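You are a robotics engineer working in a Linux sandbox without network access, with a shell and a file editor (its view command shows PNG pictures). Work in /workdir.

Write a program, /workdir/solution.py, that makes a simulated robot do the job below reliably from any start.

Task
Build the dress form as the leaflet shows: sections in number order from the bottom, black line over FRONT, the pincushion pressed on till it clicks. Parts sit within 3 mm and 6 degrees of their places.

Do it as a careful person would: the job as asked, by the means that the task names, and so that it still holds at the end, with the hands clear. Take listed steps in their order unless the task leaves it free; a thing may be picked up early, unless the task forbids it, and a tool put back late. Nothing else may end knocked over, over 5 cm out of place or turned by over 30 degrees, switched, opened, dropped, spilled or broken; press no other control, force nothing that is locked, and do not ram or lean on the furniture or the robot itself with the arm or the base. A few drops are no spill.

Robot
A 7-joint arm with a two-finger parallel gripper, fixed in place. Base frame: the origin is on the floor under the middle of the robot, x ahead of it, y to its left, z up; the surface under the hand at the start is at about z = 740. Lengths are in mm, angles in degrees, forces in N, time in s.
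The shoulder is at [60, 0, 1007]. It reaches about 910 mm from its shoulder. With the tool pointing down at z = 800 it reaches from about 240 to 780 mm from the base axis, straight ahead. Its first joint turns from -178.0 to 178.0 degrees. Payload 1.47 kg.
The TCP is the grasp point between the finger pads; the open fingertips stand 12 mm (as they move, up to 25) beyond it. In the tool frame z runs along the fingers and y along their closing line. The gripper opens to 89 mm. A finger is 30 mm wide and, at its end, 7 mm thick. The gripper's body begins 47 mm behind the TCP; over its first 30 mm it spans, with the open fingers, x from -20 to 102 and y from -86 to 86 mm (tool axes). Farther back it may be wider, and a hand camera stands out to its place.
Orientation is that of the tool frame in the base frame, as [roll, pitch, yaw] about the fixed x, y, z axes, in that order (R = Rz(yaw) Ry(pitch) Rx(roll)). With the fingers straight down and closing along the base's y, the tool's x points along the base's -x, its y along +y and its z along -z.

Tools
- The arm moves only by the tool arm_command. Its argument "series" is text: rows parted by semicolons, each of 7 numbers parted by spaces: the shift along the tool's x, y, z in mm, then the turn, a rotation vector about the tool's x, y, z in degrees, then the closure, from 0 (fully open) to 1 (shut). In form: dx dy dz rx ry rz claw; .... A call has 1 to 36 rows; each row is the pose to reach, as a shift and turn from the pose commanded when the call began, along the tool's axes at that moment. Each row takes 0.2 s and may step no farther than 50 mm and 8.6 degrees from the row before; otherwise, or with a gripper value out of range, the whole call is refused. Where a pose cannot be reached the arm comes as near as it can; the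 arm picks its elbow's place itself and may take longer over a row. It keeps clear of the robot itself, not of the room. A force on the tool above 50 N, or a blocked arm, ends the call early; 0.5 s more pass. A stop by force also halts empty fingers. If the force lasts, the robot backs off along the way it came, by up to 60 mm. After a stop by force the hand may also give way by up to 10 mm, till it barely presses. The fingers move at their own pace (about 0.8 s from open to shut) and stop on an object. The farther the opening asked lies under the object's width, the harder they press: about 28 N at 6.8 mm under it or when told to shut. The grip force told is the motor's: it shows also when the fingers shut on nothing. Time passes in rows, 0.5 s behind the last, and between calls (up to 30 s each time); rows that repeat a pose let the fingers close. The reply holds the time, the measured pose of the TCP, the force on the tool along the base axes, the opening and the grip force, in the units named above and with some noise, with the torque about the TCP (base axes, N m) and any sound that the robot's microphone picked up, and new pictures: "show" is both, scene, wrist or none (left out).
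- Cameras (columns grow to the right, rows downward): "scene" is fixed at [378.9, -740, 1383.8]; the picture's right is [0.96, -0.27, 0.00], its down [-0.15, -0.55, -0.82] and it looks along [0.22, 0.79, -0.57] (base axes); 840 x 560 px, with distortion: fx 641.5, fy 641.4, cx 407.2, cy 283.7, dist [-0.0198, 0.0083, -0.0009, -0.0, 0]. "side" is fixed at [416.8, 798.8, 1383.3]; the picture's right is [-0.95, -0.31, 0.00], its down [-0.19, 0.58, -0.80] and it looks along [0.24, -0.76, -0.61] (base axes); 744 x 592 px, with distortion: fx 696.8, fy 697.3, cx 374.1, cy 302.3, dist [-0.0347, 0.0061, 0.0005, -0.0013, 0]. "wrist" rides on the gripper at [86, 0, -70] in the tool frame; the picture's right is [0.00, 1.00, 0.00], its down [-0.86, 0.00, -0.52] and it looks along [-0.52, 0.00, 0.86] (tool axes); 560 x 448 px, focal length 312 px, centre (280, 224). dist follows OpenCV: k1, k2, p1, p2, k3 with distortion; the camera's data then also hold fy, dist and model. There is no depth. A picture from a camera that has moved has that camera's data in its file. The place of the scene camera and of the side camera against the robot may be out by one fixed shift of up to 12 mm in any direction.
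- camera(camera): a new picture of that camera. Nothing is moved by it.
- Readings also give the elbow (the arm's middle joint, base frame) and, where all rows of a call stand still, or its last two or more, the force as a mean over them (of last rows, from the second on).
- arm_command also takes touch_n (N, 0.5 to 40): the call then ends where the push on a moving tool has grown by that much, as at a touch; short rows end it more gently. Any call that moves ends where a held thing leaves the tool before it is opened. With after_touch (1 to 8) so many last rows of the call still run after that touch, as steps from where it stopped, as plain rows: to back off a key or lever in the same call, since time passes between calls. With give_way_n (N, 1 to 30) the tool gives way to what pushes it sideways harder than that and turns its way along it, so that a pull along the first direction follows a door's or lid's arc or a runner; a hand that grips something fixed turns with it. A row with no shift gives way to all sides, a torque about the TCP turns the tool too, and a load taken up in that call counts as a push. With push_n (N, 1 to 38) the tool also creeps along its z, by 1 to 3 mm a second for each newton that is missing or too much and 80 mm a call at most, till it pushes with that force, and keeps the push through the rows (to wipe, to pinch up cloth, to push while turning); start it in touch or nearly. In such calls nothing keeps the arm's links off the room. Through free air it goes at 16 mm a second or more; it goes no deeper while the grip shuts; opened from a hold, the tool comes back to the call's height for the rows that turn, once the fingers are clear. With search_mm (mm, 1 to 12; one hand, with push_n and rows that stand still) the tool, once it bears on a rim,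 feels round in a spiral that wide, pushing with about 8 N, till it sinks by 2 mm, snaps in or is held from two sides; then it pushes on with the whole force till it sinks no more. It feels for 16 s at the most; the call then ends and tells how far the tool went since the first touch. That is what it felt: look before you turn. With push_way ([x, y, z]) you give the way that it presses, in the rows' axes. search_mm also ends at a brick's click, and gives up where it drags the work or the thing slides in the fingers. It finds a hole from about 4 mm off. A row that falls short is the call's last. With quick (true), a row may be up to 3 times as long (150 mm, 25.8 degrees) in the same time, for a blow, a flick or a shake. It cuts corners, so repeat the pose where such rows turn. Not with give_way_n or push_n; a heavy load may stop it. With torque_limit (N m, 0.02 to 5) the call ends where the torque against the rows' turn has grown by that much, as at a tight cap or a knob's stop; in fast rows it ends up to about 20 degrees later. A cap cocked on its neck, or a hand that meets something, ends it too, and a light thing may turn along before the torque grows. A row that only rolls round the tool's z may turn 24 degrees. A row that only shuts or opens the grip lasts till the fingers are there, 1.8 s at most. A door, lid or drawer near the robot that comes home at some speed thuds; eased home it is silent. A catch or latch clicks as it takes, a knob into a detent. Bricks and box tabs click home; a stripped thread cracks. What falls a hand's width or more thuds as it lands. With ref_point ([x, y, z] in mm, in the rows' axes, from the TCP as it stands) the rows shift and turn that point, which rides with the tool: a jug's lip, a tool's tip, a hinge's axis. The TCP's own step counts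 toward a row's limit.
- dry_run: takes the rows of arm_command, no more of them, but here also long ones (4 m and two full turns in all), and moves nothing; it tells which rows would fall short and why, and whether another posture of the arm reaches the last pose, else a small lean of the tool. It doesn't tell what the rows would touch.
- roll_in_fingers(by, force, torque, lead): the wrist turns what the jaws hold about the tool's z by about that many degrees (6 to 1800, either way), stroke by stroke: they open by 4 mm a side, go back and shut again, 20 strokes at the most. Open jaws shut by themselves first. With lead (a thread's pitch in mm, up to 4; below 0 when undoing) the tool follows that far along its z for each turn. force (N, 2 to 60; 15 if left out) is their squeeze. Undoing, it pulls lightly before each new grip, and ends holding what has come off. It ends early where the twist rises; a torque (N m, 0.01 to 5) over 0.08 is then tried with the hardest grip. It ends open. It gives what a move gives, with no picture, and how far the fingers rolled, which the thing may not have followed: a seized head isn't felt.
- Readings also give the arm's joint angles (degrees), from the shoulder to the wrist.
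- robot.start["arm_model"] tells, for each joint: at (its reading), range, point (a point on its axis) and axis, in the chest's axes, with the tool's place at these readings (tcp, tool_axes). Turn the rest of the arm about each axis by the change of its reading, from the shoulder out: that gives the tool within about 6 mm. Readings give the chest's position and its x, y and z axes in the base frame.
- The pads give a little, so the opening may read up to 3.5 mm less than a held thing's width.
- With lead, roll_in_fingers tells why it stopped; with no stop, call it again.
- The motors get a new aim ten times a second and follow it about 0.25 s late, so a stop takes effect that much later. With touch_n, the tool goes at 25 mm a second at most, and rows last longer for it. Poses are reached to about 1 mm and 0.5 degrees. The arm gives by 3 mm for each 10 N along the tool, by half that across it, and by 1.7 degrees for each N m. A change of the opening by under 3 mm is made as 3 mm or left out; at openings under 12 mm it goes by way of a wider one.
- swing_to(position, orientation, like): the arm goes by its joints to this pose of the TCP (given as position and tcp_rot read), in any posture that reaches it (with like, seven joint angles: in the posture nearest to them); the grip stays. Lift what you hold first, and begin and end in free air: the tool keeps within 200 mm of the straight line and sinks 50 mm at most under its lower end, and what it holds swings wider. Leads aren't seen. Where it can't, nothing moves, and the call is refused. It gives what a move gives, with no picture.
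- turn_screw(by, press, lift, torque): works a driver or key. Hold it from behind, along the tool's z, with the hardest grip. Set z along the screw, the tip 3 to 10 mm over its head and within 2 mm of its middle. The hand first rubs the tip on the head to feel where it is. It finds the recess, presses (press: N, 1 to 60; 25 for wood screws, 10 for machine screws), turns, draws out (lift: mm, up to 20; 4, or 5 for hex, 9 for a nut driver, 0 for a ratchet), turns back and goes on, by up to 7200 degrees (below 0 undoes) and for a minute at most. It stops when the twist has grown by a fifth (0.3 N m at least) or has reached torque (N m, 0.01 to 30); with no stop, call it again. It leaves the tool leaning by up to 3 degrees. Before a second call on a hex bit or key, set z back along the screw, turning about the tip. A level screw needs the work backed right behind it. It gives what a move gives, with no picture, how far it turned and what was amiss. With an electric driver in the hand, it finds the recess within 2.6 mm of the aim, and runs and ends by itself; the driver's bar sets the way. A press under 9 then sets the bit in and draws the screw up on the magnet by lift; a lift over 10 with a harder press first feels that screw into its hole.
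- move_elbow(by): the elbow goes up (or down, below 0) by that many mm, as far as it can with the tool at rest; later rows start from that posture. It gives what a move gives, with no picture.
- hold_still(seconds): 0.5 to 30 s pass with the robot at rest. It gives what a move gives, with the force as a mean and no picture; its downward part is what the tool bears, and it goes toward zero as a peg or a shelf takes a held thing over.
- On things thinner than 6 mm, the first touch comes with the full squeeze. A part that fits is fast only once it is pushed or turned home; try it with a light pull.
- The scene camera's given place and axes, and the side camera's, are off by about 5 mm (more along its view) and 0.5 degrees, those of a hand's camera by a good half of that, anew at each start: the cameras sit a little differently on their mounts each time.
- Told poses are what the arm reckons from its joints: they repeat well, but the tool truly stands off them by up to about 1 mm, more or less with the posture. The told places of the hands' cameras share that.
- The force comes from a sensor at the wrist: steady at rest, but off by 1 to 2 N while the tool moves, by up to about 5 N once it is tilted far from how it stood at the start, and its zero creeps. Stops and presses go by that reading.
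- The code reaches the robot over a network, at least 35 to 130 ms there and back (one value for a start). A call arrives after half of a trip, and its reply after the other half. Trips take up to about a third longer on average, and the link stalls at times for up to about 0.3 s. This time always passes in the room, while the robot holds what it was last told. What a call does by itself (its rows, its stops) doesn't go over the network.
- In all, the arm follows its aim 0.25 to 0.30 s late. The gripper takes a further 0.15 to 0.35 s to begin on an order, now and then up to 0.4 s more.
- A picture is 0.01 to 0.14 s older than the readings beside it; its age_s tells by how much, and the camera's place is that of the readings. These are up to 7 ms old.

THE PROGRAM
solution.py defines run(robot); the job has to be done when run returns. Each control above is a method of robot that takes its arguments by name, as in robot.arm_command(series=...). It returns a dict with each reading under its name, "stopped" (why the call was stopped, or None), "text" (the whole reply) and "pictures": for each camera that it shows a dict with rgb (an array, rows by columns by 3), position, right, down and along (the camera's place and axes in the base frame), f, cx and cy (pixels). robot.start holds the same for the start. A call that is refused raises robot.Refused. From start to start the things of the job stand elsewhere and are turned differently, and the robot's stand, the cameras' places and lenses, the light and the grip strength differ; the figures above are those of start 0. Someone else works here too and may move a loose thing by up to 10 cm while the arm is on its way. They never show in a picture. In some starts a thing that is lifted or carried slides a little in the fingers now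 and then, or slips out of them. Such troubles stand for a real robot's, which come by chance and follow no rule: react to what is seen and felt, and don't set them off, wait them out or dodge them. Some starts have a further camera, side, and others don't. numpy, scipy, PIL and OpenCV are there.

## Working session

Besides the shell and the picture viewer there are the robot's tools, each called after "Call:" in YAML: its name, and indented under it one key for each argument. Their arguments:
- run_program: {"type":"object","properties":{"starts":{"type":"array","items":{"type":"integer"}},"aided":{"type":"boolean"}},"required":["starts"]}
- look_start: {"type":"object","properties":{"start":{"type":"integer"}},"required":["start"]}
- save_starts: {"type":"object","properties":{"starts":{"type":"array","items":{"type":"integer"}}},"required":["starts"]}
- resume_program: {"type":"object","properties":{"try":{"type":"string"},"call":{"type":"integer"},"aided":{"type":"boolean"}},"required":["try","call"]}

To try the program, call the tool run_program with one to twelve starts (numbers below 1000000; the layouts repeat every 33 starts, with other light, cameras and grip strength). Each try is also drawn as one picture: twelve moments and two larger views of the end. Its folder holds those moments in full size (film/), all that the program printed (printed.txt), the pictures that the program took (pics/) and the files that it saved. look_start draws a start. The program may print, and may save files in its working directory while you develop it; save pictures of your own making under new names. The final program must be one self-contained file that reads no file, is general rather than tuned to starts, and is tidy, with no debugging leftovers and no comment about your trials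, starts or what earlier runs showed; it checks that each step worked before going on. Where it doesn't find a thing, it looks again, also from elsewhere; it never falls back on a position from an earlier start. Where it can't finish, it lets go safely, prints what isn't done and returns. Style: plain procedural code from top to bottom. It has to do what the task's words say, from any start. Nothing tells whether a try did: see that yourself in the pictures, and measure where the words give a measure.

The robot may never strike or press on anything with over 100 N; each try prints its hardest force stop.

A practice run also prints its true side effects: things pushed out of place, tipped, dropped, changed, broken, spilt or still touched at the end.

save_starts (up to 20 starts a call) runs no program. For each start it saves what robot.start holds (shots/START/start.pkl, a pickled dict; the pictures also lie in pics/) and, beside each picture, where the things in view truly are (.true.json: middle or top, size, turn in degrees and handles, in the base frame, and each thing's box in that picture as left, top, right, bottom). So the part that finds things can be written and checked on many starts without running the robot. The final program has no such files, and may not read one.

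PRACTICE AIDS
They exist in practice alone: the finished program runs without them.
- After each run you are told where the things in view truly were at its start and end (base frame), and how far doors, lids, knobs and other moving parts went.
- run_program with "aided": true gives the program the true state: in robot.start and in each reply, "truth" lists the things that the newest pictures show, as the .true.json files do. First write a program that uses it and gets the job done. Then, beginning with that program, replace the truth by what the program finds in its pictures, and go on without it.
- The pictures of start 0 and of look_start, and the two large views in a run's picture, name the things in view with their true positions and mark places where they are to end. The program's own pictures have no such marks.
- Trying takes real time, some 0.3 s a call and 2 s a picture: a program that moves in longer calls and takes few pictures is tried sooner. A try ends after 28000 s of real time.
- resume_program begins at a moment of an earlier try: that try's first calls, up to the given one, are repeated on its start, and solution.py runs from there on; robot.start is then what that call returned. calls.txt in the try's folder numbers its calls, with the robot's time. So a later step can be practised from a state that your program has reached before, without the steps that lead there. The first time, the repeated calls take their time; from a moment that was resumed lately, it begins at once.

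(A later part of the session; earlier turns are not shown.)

```bash
cd /workdir; cat src/g_job.py
```

```text
# ---------------------------------------------------------------- building the form

def place_in_form(world, name):
    return world['poses']['foot'] @ frame(sum(MODELS[below]['rise'] for below in ORDER[:ORDER.index(name) + 1]) * UP)


def hover_pose(name, tool):
    """From here the hand camera sees both the held part and the top of the form."""
    return frame((MODELS[name]['lead'] + 42) * UP - 55 * unit(tool[:3, 0] * [1, 1, 0])) @ tool


def mating_turns(world, name, offset):
    """The turns about the form's axis that suit the part and that the arm can make, with their costs."""
    turns = np.arange(0, 360, MODELS[name]['period'] or 30)
    tools = [place_in_form(world, name) @ frame(turn=turn * UP) @ inverse(offset) for turn in turns]
    ways = reachable(world, [(tool, hover_pose(name, tool)) for tool in tools])
    return sorted((posture_cost(joints).max(), turns[i]) for i, joints in ways)


def direct_grasp(world, name, margin=0):
    """The best upright grasp with which a part can go straight onto the form, or None."""
    T, best = world['poses'][name], None
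    candidates = [grasp for grasp in grasps(name, T, [0]) if grasp[2] < 5] if lies_flat(world, name) else []
    for grasp in clear_grasps(world, name, candidates, margin)[:4]:
        for cost, _ in mating_turns(world, name, inverse(grasp['tool']) @ T)[:1]:
            if best is None or grasp['cost'] + cost < best['cost']:
                best = dict(grasp, cost=grasp['cost'] + cost)
    return best


def ready_in_time(world, name):
    """Whether a part can be taken from where it lies once everything before it has been built up."""
    earlier = {below: place_in_form(world, below) for below in ORDER[1:ORDER.index(name)]}
    future = dict(world, poses=dict(world['poses'], **earlier), built=ORDER.index(name))
    return direct_grasp(future, name, 20) is not None


def follow_form(world, views):
    """Fits the form as a whole and takes its new pose where it has moved; gives its top part's pose, if seen."""
    names, foot = ORDER[:world['built']], world['poses']['foot']
    pieces = [(MODELS[name], inverse(foot) @ world['poses'][name]) for name in names]
    others = things(world, *names)
    moved = levelled(fit(views, pieces, foot, others, ON_TABLE, (8, 5, 3, 2)), world['table'])
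    top = fit(views, alone(names[-1]), moved @ pieces[-1][1], others, ON_FORM, (2, 2, 2))
    score, change = support(views[-1], MODELS[names[-1]], top, others)[0], inverse(foot) @ moved
    log('form', names[-1], score, change[:2, 3], turn_of(change)[2], (inverse(foot) @ top)[:2, 3], turn_of(inverse(foot) @ top)[2])
    if score < 0.35:
        return None
    if len(names) < 4 or np.linalg.norm(change[:3, 3]) > 1.5 or np.linalg.norm(turn_of(change)) > 2.5:
        for name, (_, offset) in zip(names, pieces):
            world['poses'][name] = moved @ offset
    return top


def seat_pose(world, name, top, turn):
    """Where a part goes: on the top part's axis, at a heading between that part's and the foot's."""
    period = MODELS[ORDER[ORDER.index(name) - 1]]['period']
    yaw = bearing(world['poses']['foot'][:3, 0])
    twist = wrap(bearing(top[:3, 0]) - yaw, period) / 2 if period else 0
    return frame(carry(top, MODELS[name]['rise'] * UP), (yaw + twist + turn) * UP)


def feel_in(world, tool, slack):
    """Lowers the tool to a pose, yielding sideways where the part catches on a chamfer; tells whether it got there."""
    free = np.array(world['reply']['force'])
    for _ in range(3):
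        slide(world, frame((tool[2, 3] - 3 - world['tool'][2, 3]) * UP) @ world['tool'], 1.2, touch_n=4)
        level = world['tool'][2, 3]
        log('mate', level - tool[2, 3], (inverse(tool) @ world['tool'])[:2, 3], np.array(world['reply']['force']) - free)
        for _ in range(10):
            if world['tool'][2, 3] < max(tool[2, 3] + slack, level - 2.5):
                break
            force = world['reply']['force'] - free
            step = np.append(np.clip(0.4 * force[:2], -0.5, 0.5), np.clip(0.3 * (force[2] - 11), -1.5, 1))
            command(world, [(*step @ world['tool'][:3, :3], 0, 0, 0)] * 3)
            log('feel', world['tool'][2, 3] - tool[2, 3], (inverse(tool) @ world['tool'])[:2, 3], np.array(world['reply']['force']) - free, world['reply']['moment'])
        else:
            return False
        if world['tool'][2, 3] < tool[2, 3] + slack:
            return True
    return False


def fit_on(world):
    """Lowers the held part onto the form and lines it up; where it sticks, lifts it, measures again and retries."""
    name = world['load'][0]
    lead = MODELS[name]['lead']
    measure_load(world, look(world))
    for nudge in ((0, 0), (0, 0), (1.2, 0), (-1.2, 0), (0, 1.2), (0, -1.2)):
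        turns = mating_turns(world, name, world['load'][1])
        if not turns or tilt_of(world['load'][1]) < 160:
            break
        turn = turns[0][1]
        ideal = place_in_form(world, name) @ frame(turn=turn * UP)
        travel(world, hover_pose(name, ideal @ inverse(world['load'][1])))
        view = look(world)
        measure_load(world, view)
        top = follow_form(world, [view])
        if top is None:
            world['doubt'] = True
            raise RuntimeError('the form is not as it was')
        seat = seat_pose(world, name, top, turn)
        slide(world, frame((lead + 14) * UP) @ seat @ inverse(world['load'][1]))
        offset = world['load'][1]
        if measure_load(world, look(world)) < 1.2:
            world['load'] = (name, offset)
        tool = seat @ frame([*nudge, 0]) @ inverse(world['load'][1])
        settle(world, frame((lead + 3) * UP) @ tool)
        if feel_in(world, tool, 5.5 if name == 'pincushion' else 2.5):
            if name not in ('post', 'plate', 'ring', 'pincushion'):
                seat = place_in_form(world, name)
                tool = seat @ inverse(world['load'][1])
                settle(world, frame((world['tool'][2, 3] - tool[2, 3]) * UP) @ tool)
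                log('lined', (inverse(tool) @ world['tool'])[:3, 3], world['reply']['force'])
            return seat
        slide(world, frame((lead + 42) * UP) @ tool)
    raise RuntimeError(f'the {name} would not go on')


def sits_in(seat, name, T):
    change = inverse(seat) @ T
    return (np.linalg.norm(change[:2, 3]) < 2.5 and change[2, 3] < max(3.5, 0.4 * MODELS[name]['lead'])
            and tilt_of(change) < (12 if name == 'ring' else 7))


def check_seated(world, name, seat):
    """Looks whether a part that was let go sits in its place."""
    world['poses'][name] = seat
    slide(world, frame(-45 * unit(world['tool'][:3, 0] * [1, 1, 0])) @ world['tool'])
    view = look(world)
    others = things(world, name)
    T = fit([view], alone(name), seat, others, LOOSE)
    score = support(view, MODELS[name], T, others)[0]
    log('seated', name, score, (inverse(seat) @ T)[:3, 3], turn_of(inverse(seat) @ T))
    if score < 0.25:
        forget(world, name)
        world['doubt'] = True
        raise RuntimeError(f'the {name} did not stay on the form')
    if not sits_in(seat, name, T):
        world['poses'][name] = T
        raise RuntimeError(f'the {name} is not seated')
    world['poses'][name] = levelled(fit([view], alone(name), seat, others, ON_FORM, (2, 2)), seat[2, 3])
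    world['built'] += 1
    world['refused'].clear()


def look_on_top(world, views):
    """Looks whether the part that is due next has come to lie on the form, in its place or askew."""
    name = ORDER[world['built']]
    seat = place_in_form(world, name)
    raised = dict(world, table=seat[2, 3] + 3, poses=dict(world['poses']))
    for view in views:
        colours(world, view)
        discover(raised, view, True)
    starts = [frame(lift * UP) @ seat for lift in (0, MODELS[name]['lead'])] + [raised['poses'].get(name, seat)]
    found = [fit(views, alone(name), T, things(world), LOOSE) for T in starts]
    scores = [min(judge(world, view, name, T)[0] for view in views) for T in found]
    log('ontop', name, scores, name in raised['poses'])
    if max(scores) > 0.3:
        world['poses'][name] = found[np.argmax(scores)]


def check_form(world):
    """Looks at the form from its sides, and counts as built only what is seen in its place."""
    views, place = [], world['poses'][ORDER[world['built'] - 1]][:3, 3] + 20 * UP
    for side in (70, -70):
        view = look_at(world, place, bearing(place) + side * np.array([1, 1.4, 0.6, 1.8]), (55, 42), (240, 320))
        views += [view] if view else []
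    if not views:
        raise RuntimeError('the form cannot be seen from anywhere')
    follow_form(world, views)
    while world['built']:
        if world['built'] < len(ORDER) and ORDER[world['built']] not in world['poses']:
            look_on_top(world, views)
        name = ORDER[world['built'] - 1]
        T = fit(views, alone(name), world['poses'][name], things(world, name), ON_FORM)
        log('check', name, verdict(world, views, name, T))
        if verdict(world, views, name, T) > 0.33:
            break
        print(f'The {name} is no longer in its place.')
        forget(world, name)
        world['built'] -= 1
    world['doubt'] = False


def press_home(world):
    """Presses on the pincushion with the shut fingertips, a little harder each time, until it clicks."""
    top = carry(world['poses']['pincushion'], UP * MODELS['pincushion']['corners'][:, 2].max())
    set_fingers(world, 0)
    tool = pointing(top + finger_reach(0) * UP, bearing(world['tool'][:3, 0]))
    travel(world, frame(40 * UP) @ tool)
    settle(world, frame(8 * UP) @ tool)
    rest = world['reply']['force'][2]
    slide(world, frame(-3 * UP) @ tool, 1.2, touch_n=3)
    for _ in range(40):
        clicked = world['clicked']
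        way = inverse(world['tool']) @ tool
        command(world, [(*np.clip(way[:2, 3] / 2, -0.5, 0.5), 1.5, 0, 0, 0)] * 2)
        log('press', (inverse(tool) @ world['tool'])[:3, 3], turn_of(inverse(tool) @ world['tool']), world['reply']['force'])
        if clicked or world['reply']['force'][2] - rest > 46 or world['tool'][2, 3] < tool[2, 3] - 6:
            break
    for _ in range(12):
        way = inverse(world['tool']) @ tool
        command(world, [(*np.clip(way[:2, 3] / 2, -0.5, 0.5), -3, 0, 0, 0)] * 2)
        log('unpress', (inverse(tool) @ world['tool'])[:3, 3], world['reply']['force'])
        if world['reply']['force'][2] - rest < 4:
            break
    rise(world, 50)
    if not world['clicked']:
        world['doubt'] = True
        raise RuntimeError('the pincushion has not clicked')
    world['done'] = True


def moving_grasps(world, name):
    """Grasps at any lean, those first with which the part can be set down most nearly upright."""
    T, candidates = world['poses'][name], []
    sunk = max(0, -clearance_under(world, name, T)) + 4 * by_the_robot(T[:3, 3])
    for clearance in (2,) if lies_flat(world, name) else (2, 5, 9):
        for tool, width, cost in grasps(name, T, range(-64, 65, 4), sunk + clearance):
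            up = T[:3, 2] @ tool[:3, :3]
            left = np.degrees(np.arccos(-up[2].clip(-1, 1))) - np.interp(unit(up[:2])[0], [-1, 0, 1], [36, 22, 60])
            candidates.append((tool, width, cost + clearance + 4 * max(0, left)))
    return clear_grasps(world, name, candidates)


def in_the_way(world, name):
    """The nearest loose part that can be taken, where the loose parts round about are what hinders a grasp."""
    place = world['poses'][name][:3, 3]
    near = sorted((np.linalg.norm(world['poses'][other][:3, 3] - place), other) for other in loose_parts(world))
    rest = dict(world['poses'])
    for count, (_, other) in enumerate(near[1:5]):
        del rest[other]
        if moving_grasps(dict(world, poses=rest), name):
            return next((other for _, other in near[count + 1:0:-1] if moving_grasps(world, other)), None)
    return None


def move_aside(world, name, spin=0):
    """Takes a part in any way that has room and sets it down where it is easy to get at."""
    views, _ = inspect(world, name)
    found = moving_grasps(world, name)
    if not found:
        other = in_the_way(world, name)
        if other:
            return move_aside(world, other)
        for first, last in drags(world, name)[:1]:
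            return drag(world, name, first, last)
        world['put off'].add((name, world['built']))
        raise RuntimeError(f'the {name} cannot be taken where it lies')
    log('grasp', name, tilt_of(world['poses'][name]), world['poses'][name][:3, 3], found[0]['tool'][:3, 2], found[0]['tool'][2, 0], found[0]['width'], found[0]['cost'])
    pick(world, name, found[0], views)
    put_down(world, spin)


def add_part(world, name):
    """Puts the next part on the form, or else lays it where it can be seen and taken better."""
    if name not in world['poses']:
        raise RuntimeError(f'the {name} is not to be found')
    views, sure = inspect(world, name)
    grasp = direct_grasp(world, name)
    if not (sure and grasp):
        return move_aside(world, name, 0 if sure else 180)
    pick(world, name, grasp, views)
    world['clicked'] = False
    seat = fit_on(world)
    release(world)
    check_seated(world, name, seat)


def next_step(world, failures):
    """Does whatever is most pressing. Parts that the growing form would block are moved while it is still low."""
    rise(world)
    if world['load']:
        return put_down(world) if failures < 3 else let_go(world)
    if not world['calibrated']:
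        return survey(world)
    if not world['built']:
        return find_foot(world)
    if world['doubt']:
        return check_form(world)
    if world['built'] == len(ORDER):
        return press_home(world)
    search(world, missing_parts(world))
    for name in sorted(loose_parts(world), key=lambda name: -round(world['poses'][name][2, 3])):
        if (name, world['built']) not in world['put off'] and not ready_in_time(world, name):
            log('aside', name)
            return move_aside(world, name)
    return add_part(world, ORDER[world['built']])


def begin(robot):
    """What the program knows of the world, as it stands at the start."""
    world = {'robot': robot, 'arm': arm_chain(robot.start), 'mount': np.eye(4), 'table': 740.0, 'wall': 920.0,
             'poses': {}, 'last_seen': {}, 'built': 0, 'load': (), 'aim': 88.8, 'put off': set(), 'refused': [],
             'calibrated': False, 'doubt': False, 'clicked': False, 'done': False}
    take_reading(world, robot.start)
    world['eye'] = carry(inverse(world['tool']), robot.start['pictures']['wrist']['position'])
    return world


def run(robot):
    world = begin(robot)
    failures = idle = highest = 0
    while not world['done'] and failures < 8 and idle < 40:
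        try:
            next_step(world, failures)
            failures = 0
        except Exception as trouble:
            print('Trouble:', trouble)
            failures += 1
        idle, highest = (0, world['built']) if world['built'] > highest else (idle + 1, highest)
    try:
        if world['load']:
            let_go(world)
        rise(world, 40)
    except Exception as trouble:
        print('Trouble:', trouble)
    if world['done']:
        print('The dress form is built, and the pincushion has clicked home.')
    else:
        print('Not done:', ', '.join(ORDER[world['built']:]) or 'pressing the pincushion home')
```

```bash
cd /workdir; cat src/d_arm.py src/e_look.py
```

```text
# ---------------------------------------------------------------- the arm and the room it needs

JOINT_LOW = np.array([-170, -36, -170, 27, -165, -80, -167])
JOINT_HIGH = np.array([170, 110, 170, 171, 165, 165, 167])


def arm_chain(start):
    model, chest = start['arm_model'], np.eye(4)
    chest[:3, :3], chest[:3, 3] = np.array(start['chest axes']).T, start['chest position']
    tool = frame(model['tcp'], Rotation.from_matrix(np.array(model['tool_axes']).T).as_rotvec(degrees=True))
    return dict(at=np.array(model['at']), points=carry(chest, model['point']),
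                axes=unit(np.array(model['axis']) @ chest[:3, :3].T), tool=chest @ tool)


def forward(arm, joints):
    """Tool poses, and a point and the axis of each joint, for rows of joint angles."""
    T = np.tile(np.eye(4), (len(joints), 1, 1))
    points, axes = [], []
    for i, (point, axis) in enumerate(zip(arm['points'], arm['axes'])):
        points.append(T[:, :3, :3] @ point + T[:, :3, 3])
        axes.append(T[:, :3, :3] @ axis)
        link = np.tile(np.eye(4), (len(joints), 1, 1))
        link[:, :3, :3] = Rotation.from_rotvec(np.outer(joints[:, i] - arm['at'][i], axis), degrees=True).as_matrix()
        link[:, :3, 3] = point - link[:, :3, :3] @ point
        T = T @ link
    return T @ arm['tool'], np.stack(points, 1), np.stack(axes, 1)


def postures(arm, goals):
    """Joint angles with the elbow up for each tool pose, and which of them keep well within the joints' ranges."""
    goals = np.reshape(goals, (-1, 4, 4))
    joints = np.tile([0.0, 20, 0, 100, 0, 60, 0], (len(goals), 1))
    joints[:, 0] = bearing(goals[:, :3, 3] - 220 * goals[:, :3, 2] - arm['points'][0])
    joints[:, 6] = joints[:, 0] - bearing(goals[:, :3, 1]) - 90
    moving = [0, 1, 3, 4, 5, 6]
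    for _ in range(16):
        tools, points, axes = forward(arm, joints)
        turn = Rotation.from_matrix(goals[:, :3, :3] @ tools[:, :3, :3].transpose(0, 2, 1)).as_rotvec()
        error = np.c_[goals[:, :3, 3] - tools[:, :3, 3], 200 * turn]
        rates = np.concatenate([np.cross(axes, tools[:, None, :3, 3] - points), 200 * axes], 2)[:, moving]
        step = np.degrees(np.linalg.solve(rates @ rates.transpose(0, 2, 1) + 25 * np.eye(6), rates @ error[..., None]))[..., 0]
        joints[:, moving] += step * np.minimum(1, 20 / (np.abs(step).max(1, keepdims=True) + 1e-9))
    joints = wrap(joints)
    return joints, (np.linalg.norm(error, axis=1) < 0.5) & np.all((joints > JOINT_LOW) & (joints < JOINT_HIGH), 1)


def reachable(world, ways):
    """Of some short runs of tool poses, those that the arm can follow smoothly: their numbers and joint angles."""
    joints, fine = postures(world['arm'], ways)
    joints, fine = joints.reshape(len(ways), -1, 7), fine.reshape(len(ways), -1).all(1)
    return [(i, joints[i]) for i in np.flatnonzero(fine & (np.ptp(joints, axis=1).max(1) < 45))]


def hand_balls(opening, load=None):
    """Balls (x, y, z, radius in the tool frame) that enclose the hand, the camera and what the hand holds."""
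    tip, inner = finger_reach(opening), opening / 2
    balls = []
    for side in (-1, 1):
        balls += [(x, side * (inner + 3.5), tip - z, 4) for x in (-12, -4, 4, 12) for z in (4, 14, 26, 38)]
        balls += [(x, side * (inner + 9), tip - z, 8) for x in (-6, 6) for z in (24, 36)]
        balls += [(x, side * (inner + 12 + k * (56 - inner) / 2), (tip - 48) * (1 - k / 2) - 36 * k, 16)
                  for x in (-8, 8) for k in range(3)]
    balls += [(0, y, z, 28) for y in (-58, -30, 0, 30, 58) for z in (-73, -100)]
    balls += [(x, y, z, 26) for x in (50, 84) for y in (-30, 0, 30) for z in (-70, -92)]
    balls += [(0, 0, z, 58) for z in (-125, -160, -200, -240)]
    if load:
        name, offset = load
        balls += [(*corner, 1) for corner in carry(offset, MODELS[name]['corners'][::2 if name in SECTIONS else 1])]
    return np.array(balls, float)


def room(world, joints, balls, obstacles, floor, own=None):
    """For rows of joint angles, the least gap from the arm and the hand's balls to anything that they might touch:
    the obstacles, a floor, the wall, the arm's own column, and whatever stands beside the work area, except close
    round an own part."""
    tools, points, axes = forward(world['arm'], joints)
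    hand = np.einsum('nij,kj->nki', tools[:, :3, :3], balls[:, :3]) + tools[:, None, :3, 3]
    forearm = points[:, 5:6] - np.arange(0, 360, 40)[:, None] * axes[:, 4:5]
    centres = np.concatenate([hand, forearm, points[:, 3:4]], 1)
    radii = np.r_[balls[:, 3], 85, 80, [70] * 7, 90]
    gap = (centres[..., 2] - radii).min(1) - floor
    aside, height = np.abs(centres[..., 1] + 35) + radii - 500, centres[..., 2] - radii - world['table']
    next_door = np.maximum(-aside, height - np.interp(aside, [0, 60, 120], [45, 60, 200]))
    if own is not None:
        next_door[np.linalg.norm(centres[..., :2] - own[:2, 3], axis=2) < 115] = np.inf
    gap = np.minimum(gap, np.minimum(next_door, world['wall'] - centres[..., 0] - radii).min(1))
    column = np.linalg.norm((hand - world['arm']['points'][0])[..., :2], axis=2) - balls[:, 3]
    gap = np.minimum(gap, (column - np.interp(hand[..., 2] - world['table'], [60, 200, 300], [64, 90, 115])).min(1))
    for refused in world['refused']:
        gap = np.minimum(gap, 8 * (np.abs(joints - refused).max(1) - 10))
    for model, T in obstacles:
        local = carry(inverse(T), centres)
        distance = np.linalg.norm(local - model['middle'], axis=2) - model['radius'] - radii
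        near = distance < 40
        outside = ((local[near] @ DIRECTIONS.T)[:, None] - model['extents']).max(2).min(1)
        distance[near] = outside - np.broadcast_to(radii, near.shape)[near]
        gap = np.minimum(gap, distance.min(1))
    return gap


def pointing(position, yaw, lean=0, toward=0):
    """A tool pose with the fingers down, the camera on the side of yaw, and the fingers leaning toward a bearing."""
    return frame(position, lean * heading(toward - 90)) @ frame(turn=yaw * UP) @ frame(turn=[180, 0, 0])


def travel_height(world):
    """The level that all of the hand and its load stay above on their way: over every loose part."""
    return world['table'] + (72 if world['built'] < 2 else 42)


def route(world, goal):
    """Postures that lead to a tool pose, straight in the joints from each to the next, with a load kept low."""
    ends, nodes = (world['tool'], goal), []
    for end in ends:
        outward = bearing(end[:3, 3] - world['arm']['points'][0])
        shifts = [0 * UP, -300 * heading(outward)] + [170 * heading(outward + 45 * k) for k in range(8)]
        for z in {T[2, 3] for T in ends} | {world['table'] + height for height in (140, 240, 340, 430)}:
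            nodes += [frame(shift + (z - end[2, 3]) * UP) @ end for shift in shifts]
    joints, fine = postures(world['arm'], [goal] + nodes)
    if not fine[0]:
        raise RuntimeError('a pose is out of reach')
    joints = np.r_[[world['joints']], joints[fine]]
    balls, floor = hand_balls(world['opening'], world['load']), travel_height(world)
    obstacles = things(world, *world['load'][:1])
    gaps = room(world, joints, balls, obstacles, floor)
    usable = (gaps > 25) & (joints[:, 3] < 157) | (np.arange(len(gaps)) < 2)
    joints, gaps = joints[usable], gaps[usable]
    places = forward(world['arm'], joints)[0][:, :3, 3]
    heights = (places[:, 2] + places[:, None, 2]) / 2 - floor
    cost = 60 + np.abs(joints - joints[:, None]).max(2)
    cost += np.linalg.norm(places - places[:, None], axis=2) * (1 + heights.clip(0) / (60 if world['load'] else 600))
    passed = set()
    for _ in range(400):
        came_from = dijkstra(cost, indices=0, return_predecessors=True)[1]
        path = [1]
        while came_from[path[0]] >= 0:
            path.insert(0, came_from[path[0]])
        if path[0] != 0:
            break
        for a, b in zip(path, path[1:]):
            if (a, b) not in passed:
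                between = np.linspace(joints[a], joints[b], 4 + int(np.abs(joints[a] - joints[b]).max() / 1.5))
                if room(world, between, balls, obstacles, floor).min() < min(18, gaps[a] - 2, gaps[b] - 2):
                    cost[a, b] = cost[b, a] = 0
                    break
                passed.add((a, b))
        else:
            return joints[path]
    raise RuntimeError('there is no clear way for the arm')


# ---------------------------------------------------------------- moving

def take_reading(world, reply):
    """Notes where the arm is, and notices when a held part is gone."""
    world['reply'], world['opening'] = reply, reply['gripper_width']
    world['joints'] = np.array(reply['joint angles'], float)
    world['tool'] = frame(reply['position'], Rotation.from_euler('xyz', reply['tcp_rot'], degrees=True).as_rotvec(degrees=True))
    world['clicked'] |= any(sound in reply.get('text', '').partition('heard:')[2] for sound in ('snap', 'click'))
    if world['load']:
        name, offset = world['load']
        world['poses'][name] = world['tool'] @ offset
        if world['opening'] < world['aim'] + 2:
            world['load'], world['doubt'] = (), True
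            forget(world, name)
            raise RuntimeError(f'the {name} slipped out of the fingers')


def command(world, shifts, **options):
    """Runs rows of shift and turn in the tool's axes, with the fingers at their aim."""
    claw = np.clip(1 - world['aim'] / 88.8, 0, 1)
    series = '; '.join(' '.join(f'{value:.3f}' for value in (*row, claw)) for row in shifts)
    take_reading(world, world['robot'].arm_command(series=series, **options))
    return world['reply'].get('stopped')


def set_fingers(world, opening):
    world['aim'] = min(opening, 88.8)
    command(world, np.zeros((3, 6)))


def slide(world, goal, step=12.0, **options):
    """Moves the tool straight to a pose; tells whether it got there without a stop."""
    while True:
        way = inverse(world['tool']) @ goal
        whole = np.r_[way[:3, 3], turn_of(way)]
        rows = int(max(np.linalg.norm(whole[:3]) / step, np.linalg.norm(whole[3:]) / 4)) + 1
        if command(world, np.outer(np.arange(1, min(rows, 36) + 1) / rows, whole), **options):
            return False
        left = np.linalg.norm(world['tool'][:3, 3] - goal[:3, 3])
        if rows <= 36 or left > np.linalg.norm(whole[:3]) - 10 * step:
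            if left > 4 and 'out of reach' in world['reply']['text']:
                world['refused'].append(postures(world['arm'], goal)[0][0])
            return left < 4


def settle(world, goal, tolerance=0.3):
    """Moves to a pose and takes up the joints' slack until the readings agree with it."""
    for _ in range(6):
        if not slide(world, goal):
            raise RuntimeError('the arm fell short of a pose')
        way = inverse(world['tool']) @ goal
        if np.linalg.norm(way[:3, 3]) < tolerance and np.linalg.norm(turn_of(way)) < tolerance:
            break


def travel(world, goal):
    path = route(world, goal)
    for start, end in zip(path, path[1:]):
        for joints in np.linspace(start, end, 2 + int((np.abs(end - start) / [35, 35, 35, 35, 35, 35, 120]).max()))[1:]:
            T = forward(world['arm'], joints[None])[0][0]
            angles = Rotation.from_matrix(T[:3, :3]).as_euler('xyz', degrees=True)
            try:
                reply = world['robot'].swing_to(position=T[:3, 3].tolist(), orientation=angles.tolist(), like=joints.tolist())
            except world['robot'].Refused:
                world['refused'].append(joints)
                raise RuntimeError('the arm refused a swing') from None
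            take_reading(world, reply)
            if world['reply']['stopped'] or np.linalg.norm(world['tool'][:3, 3] - T[:3, 3]) > 10:
                raise RuntimeError('the arm was stopped on its way')


def rise(world, height=0):
    """Lifts the hand straight up, by at least that much, until it is over the loose parts."""
    balls = hand_balls(world['opening'], world['load'])
    lowest = (carry(world['tool'], balls[:, :3])[:, 2] - balls[:, 3]).min()
    lift = max(height, travel_height(world) + 8 - lowest)
    if lift > 2:
        slide(world, frame(lift * UP) @ world['tool'])


def look(world):
    command(world, np.zeros((1, 6)), show='wrist')
    return make_view(world, world['reply']['pictures']['wrist'], world['tool'], world['opening'])


# ---------------------------------------------------------------- looking

def forget(world, name):
    world['last_seen'][name] = world['poses'].pop(name)


def loose_parts(world):
    return [name for name in ORDER[world['built']:] if name in world['poses'] and name not in world['load'][:1]]


def missing_parts(world):
    return [name for name in ORDER if name not in world['poses']]


def lies_flat(world, name):
    return tilt_of(world['poses'][name]) < 0.1 and abs(world['poses'][name][2, 3] - world['table']) < 1


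def feasible(world, goals, gap=22):
    """Which tool poses the arm can travel to."""
    joints, fine = postures(world['arm'], goals)
    balls = hand_balls(world['opening'], world['load'])
    return fine & (room(world, joints, balls, things(world, *world['load'][:1]), travel_height(world)) > gap)


def look_at(world, point, sides, slants=(50, 38, 25), distances=(220, 290)):
    """A picture of a point from the first of these bearings and slants that gives a clear sight, or None."""
    eye, goals = world['eye'], []
    for side in sides:
        for slant in slants:
            for distance in distances:
                T = pointing([0, 0, 0], side, slant - 23, side + 180)
                goals.append(frame(point - carry(T, eye + distance * np.array([-0.39, 0, 0.92]))) @ T)
    blocking = [(model, T) for model, T in things(world, *world['load'][:1])
                if np.linalg.norm(carry(T, model['middle']) - point) > model['radius'] + 10]
    for goal in np.array(goals)[feasible(world, goals)]:
        if not any(behind(carry(inverse(T), [point]), carry(inverse(T) @ goal, eye),
                          np.c_[DIRECTIONS, -model['extents'].max(0) - 8])[0] for model, T in blocking):
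            travel(world, goal)
            return look(world)
    return None


def review(world, view):
    """Forgets loose parts that are plainly no longer where they were, and looks for the missing ones."""
    for name in loose_parts(world):
        T = world['poses'][name]
        sight = view['camera'][:3, 3] - T[:3, 3]
        if unit(sight)[2] > 0.5 and np.linalg.norm(sight) < 480:
            score, share = judge(world, view, name, T)
            if share > 0.7 and score < 0.4:
                T = fit([view], alone(name), T, things(world, name), ON_TABLE)
                better = judge(world, view, name, T)[0]
                if better > 0.5:
                    world['poses'][name] = T
                elif max(score, better) < 0.22:
                    print(f'The {name} is not where it was.')
                    forget(world, name)
    discover(world, view, len(missing_parts(world)) < 5 and world['calibrated'])


def survey_poses(world):
    rows = ((430, 245, 12, (32, 0, -32)), (550, 260, 25, (-36, -12, 12, 36)), (620, 280, 35, (27, 9, -9, -27)))
    return [pointing(world['arm']['points'][0] * [1, 1, 0] + reach * heading(way) + (world['table'] + height) * UP,
                     way, lean, way) for reach, height, lean, ways in rows for way in ways]


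def face_the_label(world, views):
    """Turns the foot's pose so that its front is the side with the pale label."""
    T, brightness = world['poses']['foot'], []
    for side in (-1, 1):
        points = carry(T, np.r_[oblong(12.4, 16, 5, y=side * 27.6), oblong(12.4, 6, 5, y=side * 27.6)])
        block = [(MODELS['foot'], T @ frame(-UP))]
        values = [sample(colours(world, view), project(view, points[unhidden(view, points, block)])) for view in views]
        brightness.append(np.median(np.concatenate(values).sum(1)))
    if brightness[1] > brightness[0]:
        world['poses']['foot'] = T @ frame(turn=180 * UP)


def find_foot(world):
    """Measures the foot from all round and finds its front; gives the pictures."""
    if 'foot' not in world['poses']:
        search(world, ['foot'])
    if 'foot' not in world['poses']:
        raise RuntimeError('the foot is not to be found')
    views, place = [], carry(world['poses']['foot'], MODELS['foot']['middle'])
    for side, slant in ((-130, 23), (-45, 42), (0, 0), (45, 42), (130, 23)):
        view = look_at(world, place, [bearing(place) + side], [slant], (230, 280))
        views += [view] if view else []
    others = things(world, 'foot')
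    T = levelled(fit(views, alone('foot'), world['poses']['foot'], others, ON_TABLE, (8, 6, 4, 3, 2, 2)), world['table'])
    scores = [judge(world, view, 'foot', fit([view], alone('foot'), T, others, ROUGHLY_ON_TABLE))[0] for view in views]
    if len(views) < 2 or min(scores) < 0.25:
        forget(world, 'foot')
        raise RuntimeError('the foot has been moved')
    world['poses']['foot'] = T
    face_the_label(world, views)
    world['built'] = 1
    return views


def survey(world):
    """Looks over the whole table, finds the leaflet and the parts, and calibrates the camera on them."""
    views = []
    for goal in survey_poses(world):
        travel(world, goal)
        views.append(look(world))
    find_leaflet(world, views[-4:])
    if 'leaflet' not in world['poses']:
        find_leaflet(world, views)
    for view in views:
        discover(world, view)
    calibrate(world, views)
    views += find_foot(world)
    calibrate(world, views)
    world['calibrated'] = True
    for name in loose_parts(world):
        T = world['poses'][name]
        if verdict(world, views, name, T) < 0.35 or max(tenon_match(world, view, name, T, 0) for view in views) < 0.5:
            forget(world, name)


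def search(world, names):
    """Looks for missing parts: round the place where one was last seen, then all over the table, from two sides."""
    near = [world['last_seen'][name][:2, 3] for name in names if name in world['last_seen']]
    places = near + [np.array([x, y]) for x in (330, 540, 750) for y in (-400, -200, 0, 200, 380)]
    places = [np.append(place, world['table']) for place in places + [[190, -110], [190, 110]]]
    places.sort(key=lambda place: min(np.linalg.norm(place[:2] - other) for other in near or [0]))
    for sides in ((0, 60, -60, 120, -120), (90, -90, 140, -140, 40)):
        for place in places:
            if all(name in world['poses'] for name in names):
                return
            view = look_at(world, place, bearing(place) + np.array(sides), (10, -8, 25), (330, 400))
            if view:
                review(world, view)


def line_darkness(world, views, name, T):
    """Round a part's wall: how much darker each column is than its neighbours, and how well it was seen."""
    wall = MODELS[name]['wall']
    wall = np.stack([(np.roll(wall, 1, 1) + wall) / 2, wall], 2).reshape(len(wall), -1, 3)
    normals = unit(np.cross(np.roll(wall, -1, 1)[1:] - np.roll(wall, 1, 1)[1:], wall[1:] - wall[:-1])) @ T[:3, :3].T
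    points = carry(T, np.concatenate([wall[:-1] * (1 - share) + wall[1:] * share for share in (0.35, 0.5, 0.65)]))
    darkness, seen = 0, 0
    for view in views:
        sight = view['camera'][:3, 3] - points
        weight = ((unit(sight) * np.tile(normals, (3, 1, 1))).sum(2) - 0.2).clip(0)
        weight *= (view['focal'] / np.linalg.norm(sight, axis=2)) ** 2 / len(points)
        weight *= unhidden(view, points.reshape(-1, 3), things(world, name)).reshape(weight.shape)
        weight = np.min([np.roll(weight, k, 1) for k in (-4, 0, 4)], 0)
        light = np.log(sample(view['tone'], project(view, points))[..., 0].clip(0) + 6)
        darkness += (weight * (np.minimum(np.roll(light, 4, 1), np.roll(light, -4, 1)) - light)).sum(0)
        seen += weight.sum(0)
    return darkness / (seen + 0.05), seen


def find_front(world, views, name):
    """Turns a part's pose to where its black line is; tells whether the pictures leave no doubt about that."""
    T = world['poses'][name]
    darkness, seen = line_darkness(world, views, name, T)
    if name == 'neck':
        sure, turn = darkness.max() > 0.3, darkness.argmax() * 360 / len(seen) + 90
    else:
        back, front = [(darkness[k - 2:k + 3].max() - 0.3).clip(None, 0.3) * seen[k] for k in (32, 96)]
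        sure, turn = abs(front - back) > 0.08, 180 * (back > front)
    if sure:
        T = T @ turned(np.eye(4), turn * UP, MODELS[name]['middle'])
        world['poses'][name] = fit(views, alone(name), T, things(world, name), ON_TABLE, (3, 2, 2))
    return sure


def refit(world, views, name):
    """Measures a loose part anew; raises if the newest picture does not show it there."""
    review(world, views[-1])
    if name not in world['poses']:
        raise RuntimeError(f'the {name} has been moved')
    T = world['poses'][name]
    if len(views) > 1 and not lies_flat(world, name):
        found = [fit(views, alone(name), lifted(views[-1], name, T, height), things(world, name), LOOSE)
                 for height in (0, 5, -5, 10, -10, 16, -16)]
        score, best = max(((min(judge(world, view, name, T)[0] for view in views), T) for T in found), key=lambda pair: pair[0])
        T = best if score > 0.35 else T
    views = [view for view in views[:-1] if judge(world, view, name, T)[0] > 0.3] + views[-1:]
    T = settled(world, name, fit(views, alone(name), T, things(world, name), LOOSE))
    if tilt_of(T) < 0.1:
        T = levelled(fit(views, alone(name), T, things(world, name), ON_TABLE), T[2, 3])
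    world['poses'][name] = T
    return views


def inspect(world, name):
    """Looks at a part from its sides; gives the pictures and whether its front and its number are certain."""
    front, views, match = bearing(-world['poses'][name][:3, 1]), [], 1
    for side in (0, 180, 90, -90):
        place = carry(world['poses'][name], MODELS[name]['middle'])
        view = look_at(world, place, front + side + np.array([0, 25, -25]))
        if view:
            views = refit(world, views + [view], name)
            match = max(tenon_match(world, view, name, world['poses'][name], 0) for view in views)
            if not lies_flat(world, name):
                if len(views) > 1:
                    return views, False
            elif (MODELS[name]['period'] < 360 or find_front(world, views, name)) and match > 0.4:
                return views, True
    if not views or (len(views) > 2 and match < 0.1):
        forget(world, name)
        raise RuntimeError(f'a closer look does not confirm the {name}')
    return views, False
```

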